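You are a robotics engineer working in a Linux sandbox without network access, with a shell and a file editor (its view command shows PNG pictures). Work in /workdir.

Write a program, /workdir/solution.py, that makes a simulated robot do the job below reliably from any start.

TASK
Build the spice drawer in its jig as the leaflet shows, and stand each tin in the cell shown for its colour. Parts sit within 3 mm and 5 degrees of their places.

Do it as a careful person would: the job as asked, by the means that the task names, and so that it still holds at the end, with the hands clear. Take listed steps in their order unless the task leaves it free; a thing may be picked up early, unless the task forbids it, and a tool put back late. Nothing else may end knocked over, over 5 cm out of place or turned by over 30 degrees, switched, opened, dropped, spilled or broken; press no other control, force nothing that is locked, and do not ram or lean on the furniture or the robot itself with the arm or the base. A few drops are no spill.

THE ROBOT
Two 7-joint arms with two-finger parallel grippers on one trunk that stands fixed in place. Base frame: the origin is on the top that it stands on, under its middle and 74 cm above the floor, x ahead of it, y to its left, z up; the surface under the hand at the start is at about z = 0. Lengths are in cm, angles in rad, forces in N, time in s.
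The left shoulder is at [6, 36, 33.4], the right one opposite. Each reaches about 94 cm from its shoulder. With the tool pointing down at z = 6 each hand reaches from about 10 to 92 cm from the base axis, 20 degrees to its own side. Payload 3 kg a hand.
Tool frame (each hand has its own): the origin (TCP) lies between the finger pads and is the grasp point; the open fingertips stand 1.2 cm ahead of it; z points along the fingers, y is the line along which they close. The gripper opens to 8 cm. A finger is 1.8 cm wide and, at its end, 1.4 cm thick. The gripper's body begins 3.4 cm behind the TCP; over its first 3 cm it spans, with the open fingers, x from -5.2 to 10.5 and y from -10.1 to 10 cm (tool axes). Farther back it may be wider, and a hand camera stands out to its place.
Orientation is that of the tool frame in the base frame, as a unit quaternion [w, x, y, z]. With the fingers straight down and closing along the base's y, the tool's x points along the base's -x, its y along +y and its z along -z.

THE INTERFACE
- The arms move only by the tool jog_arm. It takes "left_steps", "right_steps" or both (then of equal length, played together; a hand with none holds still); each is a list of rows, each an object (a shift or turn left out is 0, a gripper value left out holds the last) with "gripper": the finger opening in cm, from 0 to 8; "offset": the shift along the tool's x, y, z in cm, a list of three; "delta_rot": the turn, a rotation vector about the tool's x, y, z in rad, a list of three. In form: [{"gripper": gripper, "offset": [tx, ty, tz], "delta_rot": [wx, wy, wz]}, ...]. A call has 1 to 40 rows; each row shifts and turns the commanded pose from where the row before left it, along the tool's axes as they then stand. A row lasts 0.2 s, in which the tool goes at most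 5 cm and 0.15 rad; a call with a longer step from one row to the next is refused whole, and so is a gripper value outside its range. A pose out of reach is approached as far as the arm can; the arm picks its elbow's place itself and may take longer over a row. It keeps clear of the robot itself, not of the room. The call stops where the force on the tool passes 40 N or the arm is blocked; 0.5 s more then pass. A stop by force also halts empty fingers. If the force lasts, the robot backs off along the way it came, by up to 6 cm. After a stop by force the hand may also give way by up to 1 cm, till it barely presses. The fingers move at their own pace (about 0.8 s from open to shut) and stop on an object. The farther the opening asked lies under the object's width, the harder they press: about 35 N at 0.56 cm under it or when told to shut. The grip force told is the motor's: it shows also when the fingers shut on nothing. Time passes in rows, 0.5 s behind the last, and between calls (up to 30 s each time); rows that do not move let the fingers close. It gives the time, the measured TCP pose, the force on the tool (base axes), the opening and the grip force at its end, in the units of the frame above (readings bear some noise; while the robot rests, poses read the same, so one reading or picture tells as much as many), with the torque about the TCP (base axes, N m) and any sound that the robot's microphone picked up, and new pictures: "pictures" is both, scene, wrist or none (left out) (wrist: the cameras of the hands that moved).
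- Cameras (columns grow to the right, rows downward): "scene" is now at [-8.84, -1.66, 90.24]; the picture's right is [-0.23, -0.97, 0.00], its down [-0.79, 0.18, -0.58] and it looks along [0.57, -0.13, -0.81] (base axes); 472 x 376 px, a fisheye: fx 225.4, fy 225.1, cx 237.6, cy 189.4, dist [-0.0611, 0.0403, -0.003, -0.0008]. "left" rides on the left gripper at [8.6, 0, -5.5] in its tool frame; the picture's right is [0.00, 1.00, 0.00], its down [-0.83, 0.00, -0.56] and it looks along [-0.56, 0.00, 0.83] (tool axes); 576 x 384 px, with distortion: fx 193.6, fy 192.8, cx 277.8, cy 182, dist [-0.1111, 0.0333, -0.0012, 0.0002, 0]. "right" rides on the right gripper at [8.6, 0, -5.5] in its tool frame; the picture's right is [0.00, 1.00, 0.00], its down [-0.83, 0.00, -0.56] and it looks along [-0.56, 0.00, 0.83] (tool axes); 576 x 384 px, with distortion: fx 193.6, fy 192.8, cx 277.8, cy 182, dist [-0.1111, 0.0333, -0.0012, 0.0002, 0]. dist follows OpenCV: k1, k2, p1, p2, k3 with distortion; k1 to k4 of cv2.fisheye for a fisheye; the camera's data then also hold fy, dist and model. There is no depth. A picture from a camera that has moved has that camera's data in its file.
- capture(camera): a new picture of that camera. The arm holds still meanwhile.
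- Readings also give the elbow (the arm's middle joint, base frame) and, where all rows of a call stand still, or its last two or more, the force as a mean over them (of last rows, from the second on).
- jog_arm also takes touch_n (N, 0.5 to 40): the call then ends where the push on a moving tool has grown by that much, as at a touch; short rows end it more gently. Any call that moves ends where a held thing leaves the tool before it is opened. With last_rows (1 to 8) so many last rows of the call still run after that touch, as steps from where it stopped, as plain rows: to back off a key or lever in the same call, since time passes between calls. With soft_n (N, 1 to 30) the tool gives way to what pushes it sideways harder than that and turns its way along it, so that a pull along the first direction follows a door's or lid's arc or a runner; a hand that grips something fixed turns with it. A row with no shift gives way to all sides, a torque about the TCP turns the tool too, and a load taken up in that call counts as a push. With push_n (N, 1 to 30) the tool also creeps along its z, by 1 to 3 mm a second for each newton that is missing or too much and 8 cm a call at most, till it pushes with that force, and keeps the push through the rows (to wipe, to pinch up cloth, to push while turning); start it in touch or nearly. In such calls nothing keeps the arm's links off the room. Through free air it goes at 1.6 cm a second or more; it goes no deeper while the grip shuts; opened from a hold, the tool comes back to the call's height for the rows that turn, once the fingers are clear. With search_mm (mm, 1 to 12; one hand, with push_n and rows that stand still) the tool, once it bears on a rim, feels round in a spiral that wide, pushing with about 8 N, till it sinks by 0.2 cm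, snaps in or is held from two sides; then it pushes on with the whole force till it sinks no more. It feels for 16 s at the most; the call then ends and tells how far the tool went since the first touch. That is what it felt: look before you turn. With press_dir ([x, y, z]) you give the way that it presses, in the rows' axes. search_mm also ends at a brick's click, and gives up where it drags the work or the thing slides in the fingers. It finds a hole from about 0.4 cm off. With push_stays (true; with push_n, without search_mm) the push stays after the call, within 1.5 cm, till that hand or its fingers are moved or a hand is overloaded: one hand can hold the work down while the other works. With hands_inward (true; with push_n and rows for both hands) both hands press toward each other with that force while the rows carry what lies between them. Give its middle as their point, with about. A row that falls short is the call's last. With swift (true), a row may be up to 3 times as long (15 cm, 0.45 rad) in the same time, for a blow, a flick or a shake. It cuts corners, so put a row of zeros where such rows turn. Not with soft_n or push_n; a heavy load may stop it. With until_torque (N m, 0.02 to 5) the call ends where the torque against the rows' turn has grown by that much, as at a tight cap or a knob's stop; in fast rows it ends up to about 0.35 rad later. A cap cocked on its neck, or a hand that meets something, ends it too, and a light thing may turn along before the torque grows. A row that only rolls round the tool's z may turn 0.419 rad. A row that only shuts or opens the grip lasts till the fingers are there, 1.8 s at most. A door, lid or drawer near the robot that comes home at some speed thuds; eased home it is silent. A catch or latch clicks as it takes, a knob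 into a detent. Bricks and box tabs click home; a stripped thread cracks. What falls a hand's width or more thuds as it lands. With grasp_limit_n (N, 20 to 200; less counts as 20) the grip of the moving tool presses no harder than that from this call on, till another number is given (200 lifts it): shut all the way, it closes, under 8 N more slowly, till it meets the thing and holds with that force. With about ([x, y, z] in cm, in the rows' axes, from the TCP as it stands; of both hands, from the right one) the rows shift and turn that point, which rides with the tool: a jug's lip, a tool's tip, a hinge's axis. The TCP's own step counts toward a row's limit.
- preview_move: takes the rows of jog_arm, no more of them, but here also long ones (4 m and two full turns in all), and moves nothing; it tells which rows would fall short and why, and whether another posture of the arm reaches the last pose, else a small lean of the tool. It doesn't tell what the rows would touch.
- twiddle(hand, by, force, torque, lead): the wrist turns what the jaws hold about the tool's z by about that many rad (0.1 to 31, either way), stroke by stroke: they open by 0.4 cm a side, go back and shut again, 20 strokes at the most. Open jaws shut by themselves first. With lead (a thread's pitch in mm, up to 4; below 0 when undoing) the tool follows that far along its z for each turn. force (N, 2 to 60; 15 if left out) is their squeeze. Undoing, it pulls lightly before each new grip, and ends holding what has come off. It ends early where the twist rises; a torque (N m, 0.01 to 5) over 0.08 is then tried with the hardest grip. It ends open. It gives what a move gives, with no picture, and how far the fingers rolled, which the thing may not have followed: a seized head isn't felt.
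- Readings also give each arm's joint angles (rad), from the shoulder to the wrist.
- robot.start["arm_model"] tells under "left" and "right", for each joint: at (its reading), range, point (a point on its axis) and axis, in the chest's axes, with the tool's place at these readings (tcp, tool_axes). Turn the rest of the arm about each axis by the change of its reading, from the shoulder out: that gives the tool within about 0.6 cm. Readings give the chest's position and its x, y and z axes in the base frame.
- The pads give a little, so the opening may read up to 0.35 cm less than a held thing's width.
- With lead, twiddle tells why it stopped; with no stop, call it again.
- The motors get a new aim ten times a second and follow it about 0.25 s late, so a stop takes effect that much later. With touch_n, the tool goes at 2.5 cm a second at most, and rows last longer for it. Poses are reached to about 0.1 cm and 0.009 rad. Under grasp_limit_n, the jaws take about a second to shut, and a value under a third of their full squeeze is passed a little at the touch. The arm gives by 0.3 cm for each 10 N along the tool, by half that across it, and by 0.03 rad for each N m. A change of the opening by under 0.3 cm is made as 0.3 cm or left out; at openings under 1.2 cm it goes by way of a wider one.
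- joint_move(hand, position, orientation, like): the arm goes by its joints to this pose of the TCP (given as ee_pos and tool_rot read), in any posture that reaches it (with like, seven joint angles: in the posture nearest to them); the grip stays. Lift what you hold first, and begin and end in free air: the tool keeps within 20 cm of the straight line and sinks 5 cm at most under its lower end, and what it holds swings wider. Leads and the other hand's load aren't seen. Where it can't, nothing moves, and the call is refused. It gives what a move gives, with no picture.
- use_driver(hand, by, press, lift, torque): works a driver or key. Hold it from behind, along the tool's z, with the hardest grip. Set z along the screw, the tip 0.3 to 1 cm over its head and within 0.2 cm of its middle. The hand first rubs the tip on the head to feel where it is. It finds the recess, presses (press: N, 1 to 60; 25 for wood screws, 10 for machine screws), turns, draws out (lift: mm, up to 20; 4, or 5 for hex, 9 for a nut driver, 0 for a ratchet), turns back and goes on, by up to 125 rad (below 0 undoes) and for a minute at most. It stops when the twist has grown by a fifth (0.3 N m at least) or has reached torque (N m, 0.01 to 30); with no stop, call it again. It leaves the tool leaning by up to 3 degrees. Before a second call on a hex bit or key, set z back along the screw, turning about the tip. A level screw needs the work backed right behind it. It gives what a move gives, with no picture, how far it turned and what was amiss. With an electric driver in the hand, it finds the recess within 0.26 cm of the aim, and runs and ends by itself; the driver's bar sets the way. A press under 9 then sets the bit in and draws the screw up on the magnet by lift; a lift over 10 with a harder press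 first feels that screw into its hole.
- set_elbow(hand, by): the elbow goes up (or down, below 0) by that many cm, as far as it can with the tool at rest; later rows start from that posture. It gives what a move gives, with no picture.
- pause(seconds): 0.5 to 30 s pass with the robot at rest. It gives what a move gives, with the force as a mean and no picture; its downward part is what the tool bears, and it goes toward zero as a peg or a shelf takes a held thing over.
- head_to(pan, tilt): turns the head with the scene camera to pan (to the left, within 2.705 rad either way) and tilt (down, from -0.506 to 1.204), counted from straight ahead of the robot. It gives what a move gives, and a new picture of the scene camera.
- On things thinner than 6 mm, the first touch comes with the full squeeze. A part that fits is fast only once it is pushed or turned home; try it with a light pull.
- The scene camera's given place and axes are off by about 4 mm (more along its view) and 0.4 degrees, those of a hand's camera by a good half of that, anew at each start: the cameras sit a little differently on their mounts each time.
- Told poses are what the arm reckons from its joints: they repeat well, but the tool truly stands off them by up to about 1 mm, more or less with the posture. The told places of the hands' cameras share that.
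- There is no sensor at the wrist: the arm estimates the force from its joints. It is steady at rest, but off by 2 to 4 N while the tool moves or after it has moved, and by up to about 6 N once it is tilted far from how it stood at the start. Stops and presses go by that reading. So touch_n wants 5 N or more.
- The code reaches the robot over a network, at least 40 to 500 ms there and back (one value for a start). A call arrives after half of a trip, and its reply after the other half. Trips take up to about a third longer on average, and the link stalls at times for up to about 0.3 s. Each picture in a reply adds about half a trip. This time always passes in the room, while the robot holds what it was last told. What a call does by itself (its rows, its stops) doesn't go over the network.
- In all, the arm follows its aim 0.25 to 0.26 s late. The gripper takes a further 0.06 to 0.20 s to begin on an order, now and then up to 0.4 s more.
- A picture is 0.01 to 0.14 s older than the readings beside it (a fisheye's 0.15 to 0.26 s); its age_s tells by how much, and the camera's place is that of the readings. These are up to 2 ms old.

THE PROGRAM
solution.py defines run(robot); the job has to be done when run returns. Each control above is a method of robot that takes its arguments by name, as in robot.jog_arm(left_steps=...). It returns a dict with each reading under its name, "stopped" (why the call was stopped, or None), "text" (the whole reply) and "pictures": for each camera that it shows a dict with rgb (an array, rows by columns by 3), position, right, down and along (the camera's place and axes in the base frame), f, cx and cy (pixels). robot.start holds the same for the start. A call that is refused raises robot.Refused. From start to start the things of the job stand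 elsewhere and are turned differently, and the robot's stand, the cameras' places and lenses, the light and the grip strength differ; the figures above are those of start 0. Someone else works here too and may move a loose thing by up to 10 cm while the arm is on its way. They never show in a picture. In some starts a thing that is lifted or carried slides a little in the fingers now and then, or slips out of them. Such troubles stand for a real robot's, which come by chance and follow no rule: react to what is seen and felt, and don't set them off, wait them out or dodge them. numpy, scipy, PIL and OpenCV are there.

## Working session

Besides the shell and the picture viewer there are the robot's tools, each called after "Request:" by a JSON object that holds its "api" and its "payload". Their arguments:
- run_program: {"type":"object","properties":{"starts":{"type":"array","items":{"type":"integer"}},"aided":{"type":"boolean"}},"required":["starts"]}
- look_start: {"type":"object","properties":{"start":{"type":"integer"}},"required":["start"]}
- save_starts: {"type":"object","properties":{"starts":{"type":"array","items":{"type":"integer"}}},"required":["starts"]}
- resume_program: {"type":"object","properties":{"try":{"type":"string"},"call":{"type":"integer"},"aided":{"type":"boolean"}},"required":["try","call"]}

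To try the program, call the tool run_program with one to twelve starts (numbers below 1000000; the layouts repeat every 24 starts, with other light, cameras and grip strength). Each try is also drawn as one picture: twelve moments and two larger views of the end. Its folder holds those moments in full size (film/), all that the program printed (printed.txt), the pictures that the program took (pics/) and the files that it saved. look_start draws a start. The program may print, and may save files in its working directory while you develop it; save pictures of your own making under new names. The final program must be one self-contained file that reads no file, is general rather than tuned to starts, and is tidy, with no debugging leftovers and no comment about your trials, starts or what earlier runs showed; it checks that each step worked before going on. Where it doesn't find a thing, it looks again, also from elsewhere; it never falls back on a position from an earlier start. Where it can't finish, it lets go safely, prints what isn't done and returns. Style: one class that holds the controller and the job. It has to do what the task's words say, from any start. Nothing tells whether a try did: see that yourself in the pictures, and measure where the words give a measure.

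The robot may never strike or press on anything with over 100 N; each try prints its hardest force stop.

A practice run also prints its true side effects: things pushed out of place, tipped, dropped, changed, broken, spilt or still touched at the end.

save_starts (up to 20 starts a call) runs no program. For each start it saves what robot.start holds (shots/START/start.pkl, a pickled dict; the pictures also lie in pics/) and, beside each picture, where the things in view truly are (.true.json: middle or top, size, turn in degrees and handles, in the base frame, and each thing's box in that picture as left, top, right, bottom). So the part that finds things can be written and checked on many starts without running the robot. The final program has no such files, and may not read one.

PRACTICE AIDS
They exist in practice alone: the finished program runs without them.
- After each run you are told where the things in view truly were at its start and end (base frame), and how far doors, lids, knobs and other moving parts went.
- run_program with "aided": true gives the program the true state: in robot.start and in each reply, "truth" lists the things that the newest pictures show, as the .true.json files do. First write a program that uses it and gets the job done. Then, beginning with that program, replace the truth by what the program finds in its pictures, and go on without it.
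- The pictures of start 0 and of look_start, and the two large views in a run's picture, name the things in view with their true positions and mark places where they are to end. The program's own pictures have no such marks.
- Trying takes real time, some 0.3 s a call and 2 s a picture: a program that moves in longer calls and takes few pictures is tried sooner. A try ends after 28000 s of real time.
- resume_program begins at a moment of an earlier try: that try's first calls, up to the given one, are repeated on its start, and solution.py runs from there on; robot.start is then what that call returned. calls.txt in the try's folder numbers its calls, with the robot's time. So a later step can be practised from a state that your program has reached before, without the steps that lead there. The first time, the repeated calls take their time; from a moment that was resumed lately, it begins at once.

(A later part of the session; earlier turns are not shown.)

```bash
cd /workdir; ls runs | tail -5; grep -v preview runs/061_start132/trace.txt | cut -c1-170 | tail -150
```

```text
061_start136
061_start137
061_start138
061_start139
061_start140
  #205 seated front long divider  t 346.9
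#209 == short divider 1 racked [45.8  47.05  0.71] [-0.01 -0.02 -0.01  0.48  0.    0.02] share 0.80 
  #213 held 1 [ 0.02 -0.06 -0.01] mnt [ 0.06  0.   -0.01] jig [ 0.01 -0.01  0.02  0.24 -0.04 -0.2 ] sh 0.00 tcp [47.98 46.98  3.68]
  #217 held 1 [ 0.02 -0.06  0.01] mnt [ 0.09 -0.   -0.  ] jig [ 0.02  0.1   0.02  0.16  0.08 -0.31] sh 0.90 tcp [42.56 -2.14 10.06] miss [-0.13 -0.13  6.26  0.21 -0.36  0
  #219 held 2 [ 0.02 -0.05  0.02] mnt [ 0.08 -0.   -0.  ] jig [ 0.02  0.1   0.02  0.17  0.11 -0.3 ] sh 0.90 tcp [42.63 -1.99  9.31] miss [-0.08  0.02  5.54  0.29  0.5   0
  #221 ENTER short divider 1 6.0 [-0.1  0. ] True [-0.1, -0.1, 1.3]
  #223 held 1 [ 0.02 -0.06 -0.01] mnt [ 0.08 -0.01  0.  ] jig [ 0.03  0.1   0.04  0.17  0.14 -0.24] sh 0.90 tcp [42.61 -1.99  5.92] miss [-0.12 -0.03  2.13  0.31  0.45  0
  #225 held 2 [ 0.02 -0.06 -0.01] mnt [ 0.08 -0.01 -0.  ] jig [ 0.05  0.12  0.03  0.19  0.11 -0.25] sh 0.90 tcp [42.67 -1.98  5.95] miss [-0.03 -0.02  2.13  0.31 -0.4  -0
  #227 ENTER short divider 1 2.6 [0 0] True [0.8, 0.9, 0.8]
  #228 INSERT short divider 1 (0, 0) True
  #233 STOP stopped in row 11 (left hand): the force on the tool changed by as much as was asked; the commanded pose now l [42.68, -2.09, 5.61] [0.7, 0.6, 1.4]
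  #234 seated short divider 1  t 398.4
#238 == short divider 2 racked [45.79 50.74  0.69] [ 0.01  0.   -0.    0.06  0.    0.03] share 0.88 
  #242 held 1 [ 0.02 -0.06  0.  ] mnt [ 0.09  0.   -0.01] jig [ 0.05  0.12  0.03  0.19  0.11 -0.25] sh 0.00 tcp [47.94 50.69  3.72]
  #246 held 1 [ 0.03 -0.06  0.03] mnt [ 0.08 -0.   -0.01] jig [ 0.04  0.1   0.02  0.22  0.14 -0.36] sh 0.93 tcp [42.6   4.01 10.18] miss [-0.07  0.05  6.3  -0.15 -0.27 -0
  #248 held 2 [ 0.03 -0.06  0.04] mnt [ 0.08 -0.   -0.01] jig [ 0.04  0.11  0.02  0.24  0.18 -0.36] sh 0.93 tcp [42.62  4.04  9.41] miss [-0.07  0.04  5.55 -0.14 -0.3  -0
  #250 ENTER short divider 2 6.0 [-0.1  0. ] True [0.3, 0.2, 0.0]
  #252 held 1 [ 0.03 -0.06  0.01] mnt [ 0.08 -0.   -0.  ] jig [ 0.03  0.09  0.03  0.14  0.1  -0.34] sh 0.91 tcp [42.61  3.99  6.01] miss [-0.08 -0.01  2.1  -0.06 -0.27 -0
  #254 held 2 [ 0.03 -0.07  0.01] mnt [ 0.08 -0.01 -0.  ] jig [ 0.03  0.1   0.04  0.15  0.14 -0.27] sh 0.90 tcp [42.72  4.06  6.01] miss [ 0.02  0.05  2.14  0.46  0.2  -0
  #256 ENTER short divider 2 2.6 [0 0] True [0.5, 0.5, 0.7]
  #257 INSERT short divider 2 (0, 0) True
  #262 STOP stopped in row 10 (left hand): the force on the tool changed by as much as was asked; the commanded pose now l [42.68, 3.99, 5.61] [0.3, 0.6, 1.6]
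  #263 seated short divider 2  t 450.2
#267 == short divider 3 racked [28.88 47.02  0.7 ] [ 0.02 -0.02 -0.    0.25 -0.   -0.04] share 0.95 
#277 == short divider 3 racked [32.88 47.03  0.7 ] [ 0.04  0.04  0.   -0.59 -0.   -0.13] share 0.90 
  #281 held 1 [ 0.01 -0.02  0.  ] mnt [ 0.09  0.   -0.  ] jig [ 0.03  0.1   0.04  0.15  0.14 -0.27] sh 0.00 tcp [35.05 47.05  3.62]
  #285 held 1 [ 0.02 -0.    0.  ] mnt [ 0.08 -0.    0.01] jig [-0.05  0.06  0.02  0.06  0.09 -0.05] sh 0.92 tcp [42.63 10.03 10.13] miss [ 0.02  0.05  6.44  0.17 -0.14  0
  #287 held 2 [0.02 0.   0.  ] mnt [ 0.08 -0.    0.  ] jig [-0.06  0.06  0.01  0.08  0.13 -0.04] sh 0.93 tcp [42.51  9.94  9.28] miss [-0.09 -0.04  5.57  0.18 -0.13  0.18
  #289 ENTER short divider 3 6.0 [-0.1  0. ] True [1.0, 0.5, 0.1]
  #291 held 1 [ 0.02 -0.03  0.01] mnt [ 0.08 -0.    0.01] jig [-0.06  0.06  0.04  0.14  0.12 -0.01] sh 0.89 tcp [42.49  9.98  5.83] miss [-0.1  -0.02  2.05  0.15 -0.12  0
  #293 held 2 [ 0.02 -0.03 -0.  ] mnt [ 0.08 -0.    0.01] jig [-0.06  0.08  0.03  0.08  0.14 -0.11] sh 0.91 tcp [42.61 10.01  5.93] miss [-0.01  0.01  2.17  0.23 -0.11  0
  #295 ENTER short divider 3 2.6 [0 0] True [1.5, 0.4, 1.0]
  #296 INSERT short divider 3 (0, 0) True
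  #301 STOP stopped in row 9 (left hand): the force on the tool changed by as much as was asked; the commanded pose now li [42.62, 9.98, 5.6] [-0.3, 0.5, 1.8]
  #302 seated short divider 3  t 514.2
#306 == short divider 4 racked [28.93 50.78  0.67] [ 0.07 -0.04  0.    0.48 -0.   -0.06] share 0.84 
#316 == short divider 4 racked [31.34 50.77  0.67] [ 0.01  0.    0.   -0.21 -0.   -0.1 ] share 0.74 
  #320 held 1 [0.03 0.01 0.01] mnt [ 0.09 -0.   -0.  ] jig [-0.06  0.08  0.03  0.08  0.14 -0.11] sh 0.00 tcp [33.5 50.8  3.7]
  #324 held 1 [ 0.04 -0.01 -0.  ] mnt [ 0.07 -0.    0.  ] jig [-0.05  0.03  0.01  0.12  0.05 -0.03] sh 0.93 tcp [42.38 15.94 10.3 ] miss [-0.19  0.03  6.46 -0.7  -0.39 -0
  #326 held 2 [ 0.04 -0.   -0.01] mnt [ 0.07 -0.    0.  ] jig [-0.04  0.04  0.01  0.12  0.07 -0.06] sh 0.94 tcp [42.54 15.97  9.46] miss [-0.07  0.02  5.62  0.29  0.45  0
  #328 ENTER short divider 4 6.0 [-0.1  0. ] True [1.1, 0.5, 0.3]
  #330 held 1 [ 0.04 -0.01 -0.  ] mnt [ 0.09 -0.    0.  ] jig [-0.04  0.05  0.01  0.12  0.1  -0.08] sh 0.90 tcp [42.45 15.96  6.05] miss [-0.18 -0.01  2.2   0.32  0.41  0
  #332 held 2 [ 0.04 -0.01 -0.02] mnt [ 0.09 -0.    0.  ] jig [-0.04  0.05  0.02  0.13  0.13 -0.08] sh 0.92 tcp [42.59 15.95  6.  ] miss [-0.   -0.02  2.15  0.13 -0.24  0
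  #334 ENTER short divider 4 2.6 [0 0] True [0.6, 0.0, -0.6]
  #335 INSERT short divider 4 (0, 0) True
  #340 STOP stopped in row 9 (left hand): the force on the tool changed by as much as was asked; the commanded pose now li [42.67, 15.93, 5.6] [0.6, 0.1, 1.9]
  #341 seated short divider 4  t 577.8
#345 PLAN tin for cell 1 [ 16.02 -22.37  -0.  ] left [59.23 -1.4   6.89 -0.87  0.55 -0.  ] open 5.6 strain 0.42 1
  #346 tin left [ 16.16 -22.39   0.09] moved [ 0.14 -0.02] merit 0.62 inJ  
  #349 took left w 3.67 tool in thing [  0.04   0.     6.88   0.   259.16   0.  ]
  #351 over [44.12 18.99  0.82] [41.91 -0.42 14.15 -0.81  0.55 -0.  ]
  #355 STOP stopped in row 8 (left hand): the force on the tool changed by as much as was asked; the commanded pose now li [44.17, 18.77, 7.69] [0.5, 1.0, -0.9]
  #358 tin left [44.03 18.85  0.84] moved [-0.13 -0.03] merit 0.45 inJ [-0.13 -0.02] 
#363 PLAN tin for cell 2 [ 41.83 -39.94  -0.  ] right [36.05 -0.11  6.6   0.46 -0.   -0.  ] open 5.6 strain 0.00 1
  #364 tin right [ 41.84 -39.98   0.01] moved [ 0.01 -0.04] merit 0.67 inJ  
  #367 took right w 3.7 tool in thing [  0.03   0.     6.65   0.   314.16   0.  ]
  #369 STOP stopped in row 4 (right hand): the held thing left the tool; the commanded pose is now the measured one [43.31, -38.25, 16.5] [-1.1, -0.7, -0.2]
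#369 TROUBLE the tin for cell 2 has slipped out of the fingers merit 0.67
#382 MATCH tin for cell 2 [ 43.27 -38.29] merit 0.59 [ 41.96 -39.49   2.65] yaw -21 tilt 174 
#385 PLAN tin for cell 5 [ 32.55 -34.68  -0.  ] right [26.58  0.05  6.81  0.13 -0.3   0.  ] open 5.6 strain 0.20 1
  #386 tin right [ 32.46 -34.71   0.02] moved [-0.1  -0.03] merit 0.62 inJ  
  #389 took right w 3.7 tool in thing [   0.02    0.      6.83   -0.   -284.16   -0.  ]
  #391 over [ 57.8  -39.15  -0.04] [51.89 -0.06 13.23  0.59 -0.3   0.01]
  #394 STOP stopped in row 9 (right hand): the force on the tool changed by as much as was asked; the commanded pose now l [57.82, -39.26, 6.79] [-0.1, 0.7, 1.2]
#399 PLAN tin for cell 10 [ 38.02 -27.66  -0.  ] right [33.08  0.25  6.6   0.44 -0.    0.  ] open 5.6 strain 0.15 1
  #400 tin right [ 37.96 -27.69   0.01] moved [-0.06 -0.03] merit 0.66 inJ  
  #403 took right w 3.72 tool in thing [ -0.05   0.     6.55   0.   314.16   0.  ]
  #405 over [ 49.8  -35.14  -0.04] [43.93  0.02 13.11  0.5  -0.   -0.  ]
  #408 STOP stopped in row 9 (right hand): the force on the tool changed by as much as was asked; the commanded pose now l [49.69, -35.14, 6.54] [0.0, -0.5, 0.7]
#413 PLAN tin for cell 10 [ 49.8  -35.14  -0.04] right [43.81  0.02  6.56  0.5   0.    0.  ] open 5.6 strain 0.00 1
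  #414 tin right [ 49.75 -35.01  -0.04] moved [-0.05  0.13] merit 0.69 inJ  
  #417 took right w 3.72 tool in thing [ -0.08   0.     6.5    0.   314.16   0.  ]
  #419 over [ 39.81 -29.13  -0.05] [34.54  0.2  13.12  0.49  0.   -0.  ]
  #422 STOP stopped in row 9 (right hand): the force on the tool changed by as much as was asked; the commanded pose now l [39.8, -29.15, 6.47] [-0.7, 0.3, -0.8]
#427 PLAN tin for cell 10 [ 39.81 -29.13  -0.05] right [34.5   0.2   6.55  0.5   0.    0.  ] open 5.6 strain 0.00 1
  #428 tin right [ 39.79 -29.06  -0.02] moved [-0.01  0.07] merit 0.70 inJ  
  #431 took right w 3.72 tool in thing [ -0.02   0.     6.56   0.   314.16   0.  ]
  #433 over [ 49.8  -35.14  -0.04] [43.87  0.02 13.03  0.51  0.    0.  ]
  #436 STOP stopped in row 10 (right hand): the force on the tool changed by as much as was asked; the commanded pose now  [49.83, -35.2, 6.47] [0.4, -0.9, -0.8]
#441 PLAN tin for cell 10 [ 49.8  -35.14  -0.04] right [43.81  0.02  6.56  0.5   0.    0.  ] open 5.6 strain 0.00 1
  #442 tin right [ 49.77 -35.16  -0.03] moved [-0.03 -0.02] merit 0.70 inJ  
  #445 took right w 3.72 tool in thing [ -0.03   0.     6.58   0.   314.16   0.  ]
  #447 over [ 39.81 -29.13  -0.05] [34.52  0.2  13.11  0.5  -0.01  0.  ]
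  #450 STOP stopped in row 8 (right hand): the force on the tool changed by as much as was asked; the commanded pose now l [39.82, -29.09, 6.55] [0.8, -0.8, 0.0]
#455 PLAN tin for cell 10 [ 39.81 -29.13  -0.05] right [34.5   0.2   6.55  0.5   0.    0.  ] open 5.6 strain 0.00 1
  #456 tin right [ 39.81 -29.01  -0.04] moved [-0.    0.12] merit 0.66 inJ  
  #459 took right w 3.72 tool in thing [  0.     0.     6.65   0.   314.16   0.  ]
  #461 over [ 49.8  -35.14  -0.04] [43.9   0.02 13.07  0.5   0.01  0.  ]
  #464 STOP stopped in row 10 (right hand): the force on the tool changed by as much as was asked; the commanded pose now  [49.87, -35.16, 6.57] [0.7, 0.6, -1.5]
#469 PLAN tin for cell 10 [ 49.8  -35.14  -0.04] right [43.81  0.02  6.56  0.5   0.    0.  ] open 5.6 strain 0.00 1
  #470 tin right [ 49.7  -35.18  -0.03] moved [-0.1  -0.04] merit 0.62 inJ  
  #473 took right w 3.72 tool in thing [ -0.01   0.     6.62   0.   314.16   0.  ]
  #475 over [ 39.81 -29.13  -0.05] [34.42  0.2  13.05  0.5   0.    0.  ]
  #478 STOP stopped in row 8 (right hand): the force on the tool changed by as much as was asked; the commanded pose now l [39.82, -29.15, 6.61] [-0.7, -0.9, 1.3]
#483 PLAN tin for cell 10 [ 39.81 -29.13  -0.05] right [34.5   0.2   6.55  0.5   0.    0.  ] open 5.6 strain 0.00 1
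  #484 tin right [ 39.83 -29.08  -0.03] moved [0.02 0.05] merit 0.68 inJ  
  #487 took right w 3.72 tool in thing [  0.     0.     6.6    0.   314.16   0.  ]
  #489 over [ 49.8  -35.14  -0.04] [43.85  0.02 12.99  0.51  0.    0.  ]
  #492 STOP stopped in row 8 (right hand): the force on the tool changed by as much as was asked; the commanded pose now l [49.9, -35.16, 6.56] [-0.6, -0.3, 1.0]
#497 PLAN tin for cell 10 [ 49.8  -35.14  -0.04] right [43.81  0.02  6.56  0.5   0.    0.  ] open 5.6 strain 0.00 1
  #498 tin right [ 49.74 -35.13  -0.04] moved [-0.06  0.01] merit 0.67 inJ  
  #501 took right w 3.72 tool in thing [  0.05   0.     6.59   0.   314.16   0.  ]
  #503 over [ 39.81 -29.13  -0.05] [34.46  0.2  13.05  0.5   0.   -0.  ]
  #506 STOP stopped in row 8 (right hand): the force on the tool changed by as much as was asked; the commanded pose now l [39.91, -29.02, 6.56] [-0.9, -0.7, 1.2]
#511 PLAN tin for cell 10 [ 39.81 -29.13  -0.05] right [34.5   0.2   6.55  0.5   0.    0.  ] open 5.6 strain 0.00 1
  #512 tin right [ 39.77 -29.03  -0.05] moved [-0.04  0.1 ] merit 0.69 inJ  
  #515 took right w 3.72 tool in thing [  0.01   0.     6.57   0.   314.16   0.  ]
  #517 over [ 49.8  -35.14  -0.04] [43.79  0.02 13.09  0.5  -0.   -0.  ]
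  #520 STOP stopped in row 8 (right hand): the force on the tool changed by as much as was asked; the commanded pose now l [49.8, -35.13, 6.52] [-0.3, -0.7, 0.0]
#525 PLAN tin for cell 10 [ 49.8  -35.14  -0.04] right [43.81  0.02  6.56  0.5   0.    0.  ] open 5.6 strain 0.00 1
  #526 tin right [ 49.76 -35.14  -0.03] moved [-0.05 -0.  ] merit 0.66 inJ  
  #529 took right w 3.72 tool in thing [ -0.01   0.     6.56   0.   314.16   0.  ]
  #531 over [ 39.81 -29.13  -0.05] [34.56  0.2  13.04  0.49 -0.01 -0.01]
  #534 STOP stopped in row 8 (right hand): the force on the tool changed by as much as was asked; the commanded pose now l [39.83, -29.02, 6.55] [0.4, 0.0, 0.1]
#539 PLAN tin for cell 10 [ 39.81 -29.13  -0.05] right [34.5   0.2   6.55  0.5   0.    0.  ] open 5.6 strain 0.00 1
  #540 tin right [ 39.83 -29.03  -0.03] moved [0.03 0.1 ] merit 0.67 inJ  
  #543 took right w 3.7 tool in thing [  0.02   0.     6.56   0.   314.16   0.  ]
  #545 over [ 49.8  -35.14  -0.04] [43.83  0.02 13.13  0.5   0.   -0.  ]
  #548 STOP stopped in row 9 (right hand): the force on the tool changed by as much as was asked; the commanded pose now l [49.85, -35.13, 6.5] [-0.2, 0.0, 0.5]
#553 PLAN tin for cell 10 [ 49.8  -35.14  -0.04] right [43.81  0.02  6.56  0.5   0.    0.  ] open 5.6 strain 0.00 1
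  #554 tin right [ 49.76 -35.09  -0.03] moved [-0.04  0.05] merit 0.67 inJ  
  #557 took right w 3.7 tool in thing [ -0.01   0.     6.62   0.   314.16   0.  ]
  #559 over [ 39.81 -29.13  -0.05] [34.52  0.2  13.01  0.51  0.    0.  ]
  #562 STOP stopped in row 9 (right hand): the force on the tool changed by as much as was asked; the commanded pose now l [39.91, -29.11, 6.6] [0.3, -0.5, 0.3]
#567 PLAN tin for cell 10 [ 39.81 -29.13  -0.05] right [34.5   0.2   6.55  0.5   0.    0.  ] open 5.6 strain 0.00 1
  #568 tin right [ 39.84 -28.96  -0.04] moved [0.03 0.16] merit 0.70 inJ  
  #571 took right w 3.7 tool in thing [  0.01   0.     6.55   0.   314.16   0.  ]
  #573 over [ 49.8  -35.14  -0.04] [43.84  0.02 13.11  0.51  0.    0.  ]
  #576 STOP stopped in row 9 (right hand): the force on the tool changed by as much as was asked; the commanded pose now l [49.85, -35.16, 6.49] [-0.4, -0.5, 1.2]
#581 PLAN tin for cell 10 [ 49.8  -35.14  -0.04] right [43.81  0.02  6.56  0.5   0.    0.  ] open 5.6 strain 0.00 1
  #582 tin right [ 49.7  -35.14  -0.02] moved [-0.1  0. ] merit 0.65 inJ  
  #585 took right w 3.7 tool in thing [  0.02   0.     6.62   0.   314.16   0.  ]
  #587 over [ 39.81 -29.13  -0.05] [34.49  0.2  13.02  0.5  -0.01  0.  ]
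  #590 STOP stopped in row 8 (right hand): the force on the tool changed by as much as was asked; the commanded pose now l [39.9, -29.12, 6.6] [-1.2, -0.6, 0.0]
#595 PLAN tin for cell 10 [ 39.81 -29.13  -0.05] right [34.5   0.2   6.55  0.5   0.    0.  ] open 5.6 strain 0.00 1
  #596 tin right [ 39.77 -29.05  -0.02] moved [-0.04  0.08] merit 0.70 inJ  
  #599 took right w 3.7 tool in thing [ -0.07   0.     6.64   0.   314.16   0.  ]
  #601 over [ 49.8  -35.14  -0.04] [43.9   0.02 12.94  0.51  0.01  0.  ]
  #604 STOP stopped in row 9 (right hand): the force on the tool changed by as much as was asked; the commanded pose now l [49.75, -35.18, 6.57] [-0.6, -0.2, 1.2]
#609 PLAN tin for cell 10 [ 49.8  -35.14  -0.04] right [43.81  0.02  6.56  0.5   0.    0.  ] open 5.6 strain 0.00 1
  #610 tin right [ 49.66 -35.13  -0.04] moved [-0.14  0.01] merit 0.68 inJ  
  #613 took right w 3.7 tool in thing [ -0.01   0.     6.62   0.   314.16   0.  ]
  #615 over [ 39.81 -29.13  -0.05] [34.5   0.2  13.07  0.5  -0.01  0.  ]
  #618 STOP stopped in row 8 (right hand): the force on the tool changed by as much as was asked; the commanded pose now l [39.86, -29.08, 6.63] [-0.6, -0.7, 0.5]
#623 PLAN tin for cell 10 [ 39.81 -29.13  -0.05] right [34.5   0.2   6.55  0.5   0.    0.  ] open 5.6 strain 0.00 1
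  #624 tin right [ 39.76 -29.14  -0.02] moved [-0.05 -0.01] merit 0.70 inJ  
  #627 took right w 3.7 tool in thing [  0.04   0.     6.52   0.   314.16   0.  ]
  #629 over [ 49.8  -35.14  -0.04] [43.8   0.02 13.09  0.5  -0.   -0.  ]
  #632 STOP stopped in row 8 (right hand): the force on the tool changed by as much as was asked; the commanded pose now l [49.84, -35.08, 6.47] [-0.4, -0.4, -0.3]
Not done: tin for cell 2, tin for cell 3, tin for cell 4, tin for cell 5, tin for cell 6, tin for cell 7, tin for cell 8, tin for cell 9, tin for cell 10.
```

```bash
cd /workdir; cat src/i_tins.py
```

```text
    # ------------------------------------------------------------ tins

    def cell_of(self, tin):
        return carry(world(self.jig), (*tin.cell, FLOOR))

    def rests(self, hand, hold, spot, cloud, most):
        """The poses in which the hand has room to set a tin down on that spot."""
        room = TIGHT if spot[2] > FLOOR / 2 else ROOMY
        return grips_about(hand, pose(spot), hold.rest, cloud, hold.width + room.slack, room.gap, most)

    def tin_grips(self, tin, T, *spared):
        """The hands, holds, grips and openings that have room at a tin as T; first those that do in its cell too."""
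        cloud = self.obstacles(tin, *spared, spacing=0.7)
        first = TIGHT if T[2, 3] > FLOOR / 2 else ROOMY
        plans = [(most, first, CAP_HOLDS, True) for most in (0.35, 0.6) if stands(T)]
        for most, kinds in product((0.6, 1.15), ((PASS_HOLDS, CAP_HOLDS), (LAY_HOLDS,))):
            plans += [(most, room, holds, False) for room, holds in product((ROOMY, TIGHT), kinds)]
        for most, room, holds, direct in plans:
            for hold, hand in product(holds, sorted(self.hands[::-1], key=lambda hand: hand.parked)):
                if not direct or next(self.rests(hand, hold, self.cell_of(tin), cloud, most), None) is not None:
                    opening = min(hold.width + room.slack, 8)
                    for grip in islice(grips_about(hand, T, hold.local, cloud, opening, room.gap, most), 6):
                        yield hand, hold, grip, opening

    def go_to_tin(self, tin):
        """Bring a hand over the tin. Gives hand and grip, or None."""
        for hand, tin.hold, grip, opening in self.tin_grips(tin, world(tin.frame)):
            if self.approach(hand, tin, grip, opening):
                return hand, grip
        return tin.tried.clear()

    def drag_tin(self, tin):
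        """Draw a lying tin to where a hand can take it, or at least into the open, if that can be."""
        cloud = self.obstacles(tin, spacing=0.7)
        strokes = tin_strokes(world(tin.frame), cloud)
        for stroke in sorted(strokes, key=lambda stroke: not any(self.tin_grips(tin, stroke.result))):
            self.shove(tin, self.hands[::-1], stroke, cloud)

    def free_tin(self, tin):
        """Make room at a tin that no hand can take: move the loose tin that is most in the way, or draw it aside."""
        T = world(tin.frame)
        gaps = [(apart(world(t.frame), T)[0], t) for t in self.loose_tins() if t is not tin]
        near = [(len(list(islice(self.tin_grips(tin, T, t), 8))), -gap, t) for gap, t in gaps if gap < 16]
        gain, _, blocker = max(near, key=lambda entry: entry[:2], default=(0, 0, None))
        if not gain and abs(T[2, 2]) < 0.3:
            self.drag_tin(tin)
        if not blocker:
            self.lose(tin, 'is where no hand can take it')
        self.move_tin(blocker, aside=True)

    def free_spots(self, tin):
        """Places on the table beside the jig from which an upright hand can take the tin on to its cell with ease."""
        def effort(hand, spot):
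            return strain(hand, from_polar(hand, *polar(hand, pose(spot))[:2], 7))

        spots = carry(world(self.jig), grid(np.arange(-6, 30, 2), np.arange(-46, -23, 2), [0]))
        gaps = cKDTree(self.obstacles()[:, :2]).query(spots[:, :2])[0]
        hands = [hand for hand in self.hands if effort(hand, self.cell_of(tin)) < 0.7]
        efforts = np.array([min([1] + [effort(hand, spot) for hand in hands]) for spot in spots])
        return [spots[k] for k in np.argsort(20 * efforts - gaps.clip(0, 12)) if gaps[k] > 4.5 and efforts[k] < 0.4]

    def lies_handy(self, T, cloud):
        """Whether a tin that lies as T can be taken with ease in a hold by which it gets upright."""
        return any(True for hand, hold in product(self.hands, PASS_HOLDS + CAP_HOLDS)
                   for _ in grips_about(hand, T, hold.local, cloud, hold.width + ROOMY.slack, 0.7, 0.3))

    def sight_tin(self, hand, tin, reach, built=()):
        """See exactly where a tin is that is thought to be under the hand. Gives how far off that was."""
        view, T = self.look(hand), world(tin.frame)
        place = make_frame(pose(T[:3, 3]), play=make_play((0.3, 0.3, 0.05, 0, 0, 0)))
        tin.frame, outline = make_frame(shifted(T, -T[:3, 3]), place, shape=TIN), NEAR_TIN if stands(T) else FALLEN_TIN
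        self.stage([view], [tin.frame], outline)
        search([view], view.bodies[0], offsets_of(span(reach, 0.1), span(reach, 0.1)), 1.0, place)
        self.stage([view], [tin.frame, *built], outline)
        fit([view], [frame.play for frame in (place, *built)], (3, 2))
        self.stage([view], [tin.frame], outline)
        if edge_merit([view]) < (0.15 if built else 0.3):
            tin.frame = make_frame(T, shape=TIN)
            self.lose(tin, 'is not where it was')
        if stands(T):
            note_colours(view, tin)
        return (world(tin.frame) - T)[:3, 3] * (1, 1, 0)

    def aim(self, hand, tin, grip):
        """Correct a grip by how the tin shows under the hand. One that lies on the table is followed as it rolls."""
        T = world(tin.frame)
        if stands(T):
            return shifted(grip, self.sight_tin(hand, tin, 1.6))
        if (T @ middle_of(tin))[2, 3] > TIN_RADIUS + 0.4:
            return grip
        for _ in range(6):
            rolled = self.sight_tin(hand, tin, 2.2)
            grip = shifted(grip, rolled)
            if np.linalg.norm(rolled) < 0.2:
                return grip
            self.move(hand, raised(grip, 5), step=0.3, touch_n=10)
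        return self.lose(tin, 'keeps rolling')

    def pass_tin(self, giver, tin):
        """Turn up the cap of a tin that is held by its body, and take it over by that with the other hand."""
        taker, hold, side = self.other(giver), CAP_HOLDS[0], giver.side
        upright, tipped = downward((42, 19 * side, 22), -1.7 * side), downward((38, -2 * side, 21), -1.7 * side, 1.05)
        self.travel(giver, upright)
        self.follow(giver, [tipped])
        grip = self.pose_of(tin) @ pose(turn=(0, 0, np.pi)) @ hold.local
        self.grip(taker, hold.width + 2.5)
        self.travel(taker, grip @ pose((0, 0, -5)), 30)
        self.take(taker, tin, grip, hold.width, inverse(hold.local), grip @ pose((0, 0, -2.3)))
        tin.hold = hold
        self.grip(giver, 8)
        self.move(giver, tipped @ pose((0, 0, -9)), upright, step=3)
        return taker

    def carry_tin(self, hand, tin, spots):
        """Carry the held tin over the first of these spots at which its hold will do. Gives that spot."""
        def rests(spot, choosy):
            poses = self.rests(hand, tin.hold, spot, cloud, 0.4 if choosy and spot[2] < FLOOR / 2 else 0.9)
            if choosy and not tin.hold.stands:
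                poses = (T for T in poses if self.lies_handy(T @ tin.frame.local, cloud))
            return islice(poses, 3)

        self.make_room_for(hand)
        cloud = self.obstacles(spacing=0.7)
        for spot, rest in islice(((s, T) for choosy in (True, False) for s in spots for T in rests(s, choosy)), 24):
            if way := self.way_to(hand, shifted(rest, (0, 0, 6.5)), 16.5, 6, [rest]):
                self.follow(hand, way)
                return spot
        raise RuntimeError(f'the {tin.name} cannot be carried anywhere')

    def set_tin(self, hand, tin, spot):
        """Set the held tin down on the spot beneath it: its cell, or one on the table."""
        level, in_cell = self.tool(hand), spot[2] > FLOOR / 2
        if in_cell:
            view = self.look(hand)
            self.stage([view], self.built())
            view.screens.append(make_frame(tin.frame.local, view.tool, shape=TIN))
            fit([view], [frame.play for frame in self.built()])
            spot = self.cell_of(tin)
        goal = shifted(level, spot - (level @ tin.frame.local @ tin.hold.local @ inverse(tin.hold.rest))[:3, 3])
        self.move(hand, shifted(goal, (0, 0, 6)), step=0.25)
        if self.move(hand, shifted(goal, (0, 0, 1.2)), step=0.5, touch_n=10):
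            self.move(hand, shifted(goal, (0, 0, -0.9)), step=0.2, touch_n=7)
        if self.tool(hand)[2, 3] > goal[2, 3] + 1.5:
            self.move(hand, level, step=1)
            raise RuntimeError(f'the {tin.name} does not come down on its place')
        self.put(tin, make_frame(pose(spot) if tin.hold.stands else self.pose_of(tin), shape=TIN))
        tin.tried.clear()
        self.release(hand, tin.hold.width + (TIGHT if in_cell else ROOMY).slack)
        if not tin.hold.stands:
            self.lose(tin, 'lies on the table and may have rolled')

    def centre_tin(self, hand, tin):
        """See that the tin under the hand stands in the middle of its cell, and shift it there if not."""
        for limit in (0.14, 0.16, 0.19, 0.22, 0.25):
            self.sight_tin(hand, tin, 0.5, self.built())
            foot = world(tin.frame)[:3, 3]
            miss = (self.cell_of(tin) - foot) * (1, 1, 0)
            tin.done = np.linalg.norm(miss) < limit
            if tin.done:
                return tin.tried.clear()
            grip = pose(foot, (0, 0, yaw_of(self.tool(hand)))) @ tin.hold.local
            self.take(hand, tin, grip, tin.hold.width, inverse(tin.hold.local))
            self.move(hand, *[shifted(self.tool(hand), miss * part + (0, 0, up)) for part, up in
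                              ((0, 0.4), (1, 0.6), (1, -0.2))], step=0.15, touch_n=10)
            self.put(tin, make_frame(pose(self.cell_of(tin)), shape=TIN))
            self.release(hand, tin.hold.width + TIGHT.slack)
        raise RuntimeError(f'the {tin.name} does not stay in the middle of its cell')

    def move_tin(self, tin, aside=False):
        """Bring a tin one step on: into its cell or, if that can't be or isn't wanted yet, to a free spot."""
        hand, spots = self.holder(tin), self.free_spots(tin)
        if hand:
            spots = spots[tin.steps % 3 * 5:] or spots
        else:
            found, T = self.go_to_tin(tin), world(tin.frame)
            if not found:
                return self.lose(tin, 'is where no hand can take it') if aside else self.free_tin(tin)
            hand, grip = found
            if stands(T) and np.linalg.norm(T[:3, 3] - self.cell_of(tin)) < 0.8:
                return self.centre_tin(hand, tin)
            self.take(hand, tin, self.aim(hand, tin, grip), tin.hold.width, inverse(tin.hold.local))
            if not stands(T):
                self.move(hand, raised(self.tool(hand), 5), step=0.6)
            if stands(T) or tin.hold.passes:
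                spots = [self.cell_of(tin)][aside:] + spots
            if tin.hold.passes:
                hand = self.pass_tin(hand, tin)
        spot = self.carry_tin(hand, tin, spots)
        self.set_tin(hand, tin, spot)
        if spot[2] > FLOOR / 2:
            self.centre_tin(hand, tin)

    def inspect(self):
        """Look over the filled drawer. A tin that doesn't show in the middle of its cell isn't done."""
        views = self.look_around(carry(world(self.jig), (11, 0, 0)))
        for tin in self.tins:
            self.put(tin, make_frame(pose(self.cell_of(tin)), play=make_play((0.3, 0.3, 0, 0, 0, 0)), shape=TIN))
        frames = [tin.frame for tin in self.tins]
        self.stage(views, frames + self.built())
        fit(views, [frame.play for frame in frames + self.built() + [view.tool for view in views]], (5, 4, 3, 2))
        for k, tin in enumerate(self.tins):
            miss = (world(tin.frame)[:3, 3] - self.cell_of(tin))[:2]
            tin.done = np.linalg.norm(miss) < 0.22 and found_share(*[view.bodies[k] for view in views]) > 0.3

    # ------------------------------------------------------------ the whole

    def attempt(self, step, *arguments):
        """Take a step. Tells whether it went well, and prints why not."""
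        try:
            step(*arguments)
        except (RuntimeError, self.robot.Refused) as trouble:
            print(f'Trouble: {trouble}.')
            return False
        return True

    def loosen_up(self):
        """Give a fresh start to a hand that was left turned, or that found no way from its posture."""
        self.unroll(self.right)
        for hand in self.hands:
            if hand.stuck:
                self.park(hand)

    def next_thing(self):
        """What is in hand or lost, else the first thing that isn't done, else None."""
        things = self.boards + self.tins
        urgent = [thing for thing in things if self.holder(thing) or not thing.frame]
        return next(iter(urgent + [thing for thing in things if not thing.done]), None)

    def work(self):
        """Bring one thing after the other to its place, step by step. Tells whether all get there."""
        while thing := self.next_thing():
            thing.steps += 1
            if thing.steps > MOST_STEPS:
                return False
            self.attempt(self.loosen_up)
            if not thing.frame:
                self.attempt(self.locate, thing)
            else:
                self.attempt(self.move_tin if thing.shape is TIN else self.mount_board, thing)
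        return True

    def clear_away(self, hand):
        if hand.load:
            self.let_go(hand)
        self.park(hand)

    def run(self):
        if any(self.attempt(self.survey, aside) for aside in (0, 5, -4)) and self.work():
            self.attempt(self.inspect)
            self.work()
        for hand in sorted(self.hands, key=lambda hand: hand.parked):
            self.attempt(self.clear_away, hand)
        missing = [thing.name for thing in self.boards + self.tins if not thing.done]
        print('Not done: ' + ', '.join(missing) + '.' if missing else 'The drawer is built and filled.')


def run(robot):
    Job(robot).run()
```

```bash
cd /workdir; cat src/f_grips.py; cat src/a_head.py
```

```text
# ---------------------------------------------------------------- ways to hold things

def cap_hold(lean):
    """A way to take a tin by its cap, to stand it up, with the fingers leaning so far off its axis: the tool's pose on
    the tin, its pose over a spot as it sets the tin down, and the width between the fingers."""
    local = downward((0, 0, 5.4 + 1.2 * np.cos(lean) + 0.9 * np.sin(abs(lean))), 0, lean)
    return Record(local=local, rest=local, width=2 * CAP_RADIUS, stands=True, passes=False)


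def body_hold(local, pitch, width, passes=False, short=0.6):
    """The same for a way to take a lying tin with the fingertips, that far short of its axis: to pass it to the other
    hand if that has room at its cap, else to lay it down elsewhere."""
    back = pose((0, 0, -short))
    return Record(local=local @ back, rest=downward((0, 0, TIN_RADIUS), 0, pitch) @ back, width=width, stands=False,
                  passes=passes)


def side_hold(side, pitch, z, passes=False):
    return body_hold(downward((0, 0, z), 0, pitch + side * np.pi / 2), pitch, 2 * TIN_RADIUS, passes)


CAP_HOLDS = [cap_hold(lean) for lean in (0, -0.3, 0.3, -0.55, 0.55, -0.8, 0.8, -1.05, -1.25)]
PASS_HOLDS = [side_hold(1, *hold, True) for hold in ((0, 2.8), (0, 1.5), (0.3, 3), (0.3, 1.5), (-0.3, 1.5))]
LAY_HOLDS = [side_hold(side, pitch, z) for pitch, z, side in product((0, -0.35, 0.3, -0.7), (3, 1.5), (-1, 1))]
LAY_HOLDS += [body_hold(pose((0, 0, TIN_TOP / 2), (side * np.pi / 2, 0, 0)), 0, TIN_TOP, short=short)
              for short, side in product((0.6, 1.4, 2.1), (1, -1))]


def raised(T, by):
    """A tool pose moved up as steeply as it can be without moving along the line on which the fingers close."""
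    up = np.eye(3)[2] - T[2, 1] * T[:3, 1]
    return shifted(T, by * up / np.linalg.norm(up))


def grips_about(hand, axis, local, cloud, opening, gap, most):
    """The poses, turned about an axis, in which the hand has room and no more than that strain; the easiest first."""
    cloud, room = cloud[np.linalg.norm(cloud - axis[:3, 3], axis=1) < 36], hand_room(opening)
    grips = [axis @ pose(turn=(0, 0, turn)) @ local for turn in np.arange(36) * np.pi / 18]
    grips = [T for T in grips if abs(T[2, 1]) < 0.3 and T[2, 2] < -0.3 and strain(hand, T) < most]
    grips.sort(key=lambda T: strain(hand, T) + abs(T[2, 1]) + T[2, 2])
    return (T for T in grips if all(clearance(cloud, room, raised(T, up)) > gap for up in (0, 2, 5, 10)))


def end_hold(board):
    """The pose on a board of the hand that takes it by its end, to turn it upright."""
    return downward((board.half - 1.4, 0, board.height / 2), np.pi, np.pi / 2)


def end_opening(board):
    return board.thick + 2 + board.half / 5


def board_holds(board):
    """Ways to take a board from each of its four sides: the tool's pose on it before and after the closing fingers
    have twisted it straight, its width, their opening, and how much can go wrong."""
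    for side in range(4):
        width, extent = (board.height, board.thick) if side % 2 else (board.thick, board.height)
        depths = (extent + 0.6, extent - 0.08, max(extent - 0.6, 0.35)) if side % 2 else (1.8, 1.3, 0.8)
        for twist, pitch, (rank, depth), slack in product(span(0.45 if side % 2 else 0.9, 0.15), (0, 0.2, -0.3, -0.6),
                                                          enumerate(depths), (1.4, 0.7)):
            if side % 2 and depth - abs(twist) * width / 2 < 0.3:
                continue
            pinched = min(depth, extent)
            seat = middle_of(board) @ pose(turn=(side * np.pi / 2, 0, 0)) @ pose((0, 0, (extent - pinched) / 2))
            tool = downward((0, 0, pinched / 2 - depth + 1.2 * np.cos(pitch) + 0.9 * np.sin(abs(pitch))), 0, pitch)
            yield Record(before=seat @ pose(turn=(twist, 0, 0)) @ tool, after=seat @ tool,
                         width=width, from_top=not side,
                         opening=width / np.cos(twist) + (2 * depth - pinched) * np.tan(abs(twist)) + slack,
                         risk=(side > 0) + abs(twist) + 2 * twist ** 2 + abs(pitch) + 0.3 * rank + 0.6 / slack)


def board_grips(hand, board, T, cloud, most=1.15):
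    """The grips in which the hand has room for a board that lies as T, the surest first. The fingertips may just
    touch down. A grip that isn't from the board's top leaves room for the other hand at its end."""
    options = []
    for twin, hold in product(board.twins, board_holds(board)):
        grip = T @ twin @ hold.before
        if grip[2, 2] < -0.6 and abs(grip[2, 1]) < 0.6:
            for along in span(board.half - 1.8, 1.2):
                moved = shifted(grip, along * (T @ twin)[:3, 0])
                options.append((hold.risk + abs(along) / 8, strain(hand, moved), moved, hold, along))
    cloud, own = cloud[np.linalg.norm(cloud - T[:3, 3], axis=1) < 45], carry(T, surface(board.shape.blocks, 0.7))
    other_hand = carry(end_hold(board), np.r_[surface(np.array([[(-10.5, 10.5), (-10.5, 10.5), (-20, -3.4)]]), 2),
                                              surface(hand_room(end_opening(board))[3:], 1)])
    for _, strained, grip, hold, along in sorted(options, key=lambda option: option[0] + option[1]):
        room, after = hand_room(hold.opening), shifted(hold.after, (along, 0, 0))
        if (strained < most and all(clearance(cloud, room, raised(grip, up)) > 0.1 for up in (0.2, 1.5, 4, 9))
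                and clearance(cloud, room[:3], grip) > 0.25 and gap_to(own, room, grip) > 0.05
                and all(gap_to(cloud, hand_room(hold.width + 0.3), shifted(grip, by * T[:3, 0])) for by in (-0.7, 0.7))
                and (hold.from_top or gap_to(other_hand, room, after) > 0.7)):
            yield Record(pose=grip, held=inverse(after), width=hold.width, opening=hold.opening)


def tin_strokes(T, cloud):
    """The strokes by which fingers on top of a tin that lies as T can draw it aside, each with the pose that the tin
    gets; the most freeing first. Along its axis it slides with the fingers, across it rolls half as far."""
    def clashes(S):
        x, y, z = carry(inverse(S), cloud).T
        radii = np.where(z < 4.8, TIN_RADIUS, CAP_RADIUS)
        return np.sum((np.hypot(x, y) < radii - 0.3) & (z > 0.2) & (z < TIN_TOP - 0.2))

    axis, top = T[:3, 2] * (1, 1, 0), carry(T, (0, 0, 2.4)) + (0, 0, TIN_RADIUS - 0.2)
    walls, found = cKDTree(cloud[cloud[:, 2] > T[2, 3]]), []
    for along, across in product((-5, -2.5, 0, 2.5, 5), (-2.5, 0, 2.5)):
        slide, roll = along * axis, across * np.cross((0, 0, 1), axis)
        way = [shifted(T, (slide + roll) * part) for part in (0.3, 0.6, 1)]
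        if (along or across) and max(map(clashes, way)) <= clashes(T) and way[-1][0, 3] > 2:
            by = slide + 2 * roll
            found.append(Record(tip=top - 0.1 * by, by=by, shunned=cloud[:0], on_top=True, result=way[-1]))
    return sorted(found, key=lambda stroke: -walls.query(carry(stroke.result, TIN_SURFACE))[0].mean())


def board_strokes(hand, board, T, cloud, home):
    """The strokes by which shut fingers can move a board that lies as T to where the hand takes it with ease, and not
    much farther from a point; the shortest first. Last come those that push a leaning board's foot under it."""
    def clashes(by):
        return within(carry(inverse(shifted(T, by + (0, 0, 0.25))), cloud), board.shape.blocks + (0.15, -0.15))

    def pushes(way, length, asides):
        rear = own[own @ way < (own @ way).min() + 0.3].mean(0)
        for aside, behind, down in product(asides, (2, 1.3), (0.7, 0.35, 0.1) if flat else (0.7, 0.2, -0.3)):
            tip = rear - behind * way + np.cross((0, 0, aside), way) - (0, 0, down)
            yield Record(tip=tip, by=(length + behind - 1) * way, shunned=own, on_top=False)

    own, old, flat = carry(T, surface(board.shape.blocks, 0.7)), clashes(np.zeros(3)), abs(T[2, 1]) > 0.96
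    for length, quarter in product((1.2, 2.2, 3.5, 6.5, 10.5), (1, 3, 0, 2)):
        way, across = pose(turn=(0, 0, heading_of(T) + quarter * np.pi / 2))[:3, 0], quarter % 2
        new = max(np.sum(clashes(length * part * way) & ~old) for part in np.linspace(0.2, 1, 5))
        if (new <= 3 + (not across) * old.sum()
                and np.linalg.norm(T[:3, 3] + length * way - home) < np.linalg.norm(T[:3, 3] - home) + 5
                and any(board_grips(hand, board, shifted(T, 0.85 * length * way), cloud, 0.5))):
            yield from pushes(way, length, (0, 2, -2) if across else [0])
            if flat:
                top = (T @ middle_of(board))[:3, 3] + (0, 0, board.thick / 2)
                yield Record(tip=top, by=length * way, shunned=own[:0], on_top=True)
    if not flat and abs(T[2, 1]) > 0.2:
        under = np.sign(T[2, 2]) * T[:3, 2] * (1, 1, 0) / np.linalg.norm(T[:2, 2])
        yield from pushes(under, 1.5, (0, 2.5, -2.5, 5, -5))


def pokes(hands, stroke, cloud):
    """The hands and poses in which shut fingers have room to begin a stroke, and to carry it through."""
    for pitch, hand in product((0, -0.35, 0.35, -0.7), hands):
        local = downward((0, 0, 1.2 * np.cos(pitch) + 0.9 * np.sin(abs(pitch))), 0, pitch)
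        for first in islice(grips_about(hand, pose(stroke.tip), local, np.r_[cloud, stroke.shunned], 0, 0.15, 0.9), 12):
            if all(clearance(cloud, hand_room(0), shifted(first, stroke.by * part)) > 0.15 for part in (0.3, 0.6, 1)):
                yield hand, first
"""Build the spice drawer in its jig and stand the tins in their cells. Lengths in cm, angles in rad."""
import re
from itertools import islice, product, takewhile
from types import SimpleNamespace as Record

import cv2
import numpy as np
from scipy.ndimage import gaussian_filter, gaussian_filter1d, maximum_filter
from scipy.optimize import linear_sum_assignment
from scipy.spatial import cKDTree
from scipy.spatial.transform import Rotation


# ---------------------------------------------------------------- poses (4 x 4 matrices)

def pose(place=(0, 0, 0), turn=(0, 0, 0)):
    T = np.eye(4)
    T[:3, :3] = cv2.Rodrigues(np.array(turn, float))[0]
    T[:3, 3] = place
    return T


def inverse(T):
    S = np.eye(4)
    S[:3, :3] = T[:3, :3].T
    S[:3, 3] = -T[:3, :3].T @ T[:3, 3]
    return S


def carry(T, points):
    return np.asarray(points, float) @ T[:3, :3].T + T[:3, 3]


def turn_of(T):
    return Rotation.from_matrix(T[:3, :3]).as_rotvec()


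def yaw_of(T):
    return float(np.arctan2(-T[0, 1], T[1, 1]))


def heading_of(T):
    return float(np.arctan2(T[1, 0], T[0, 0]))


def wrap(angle):
    return (angle + np.pi) % (2 * np.pi) - np.pi


def downward(place=(0, 0, 0), yaw=0.0, pitch=0.0, roll=0.0):
    """Tool pose with the fingers down. A positive pitch tips them away from the camera's side, a roll to the left."""
    return pose(place, (0, 0, yaw)) @ pose(turn=(roll, 0, 0)) @ pose(turn=(0, np.pi - pitch, 0))


def shifted(T, by):
    return pose(by) @ T
```

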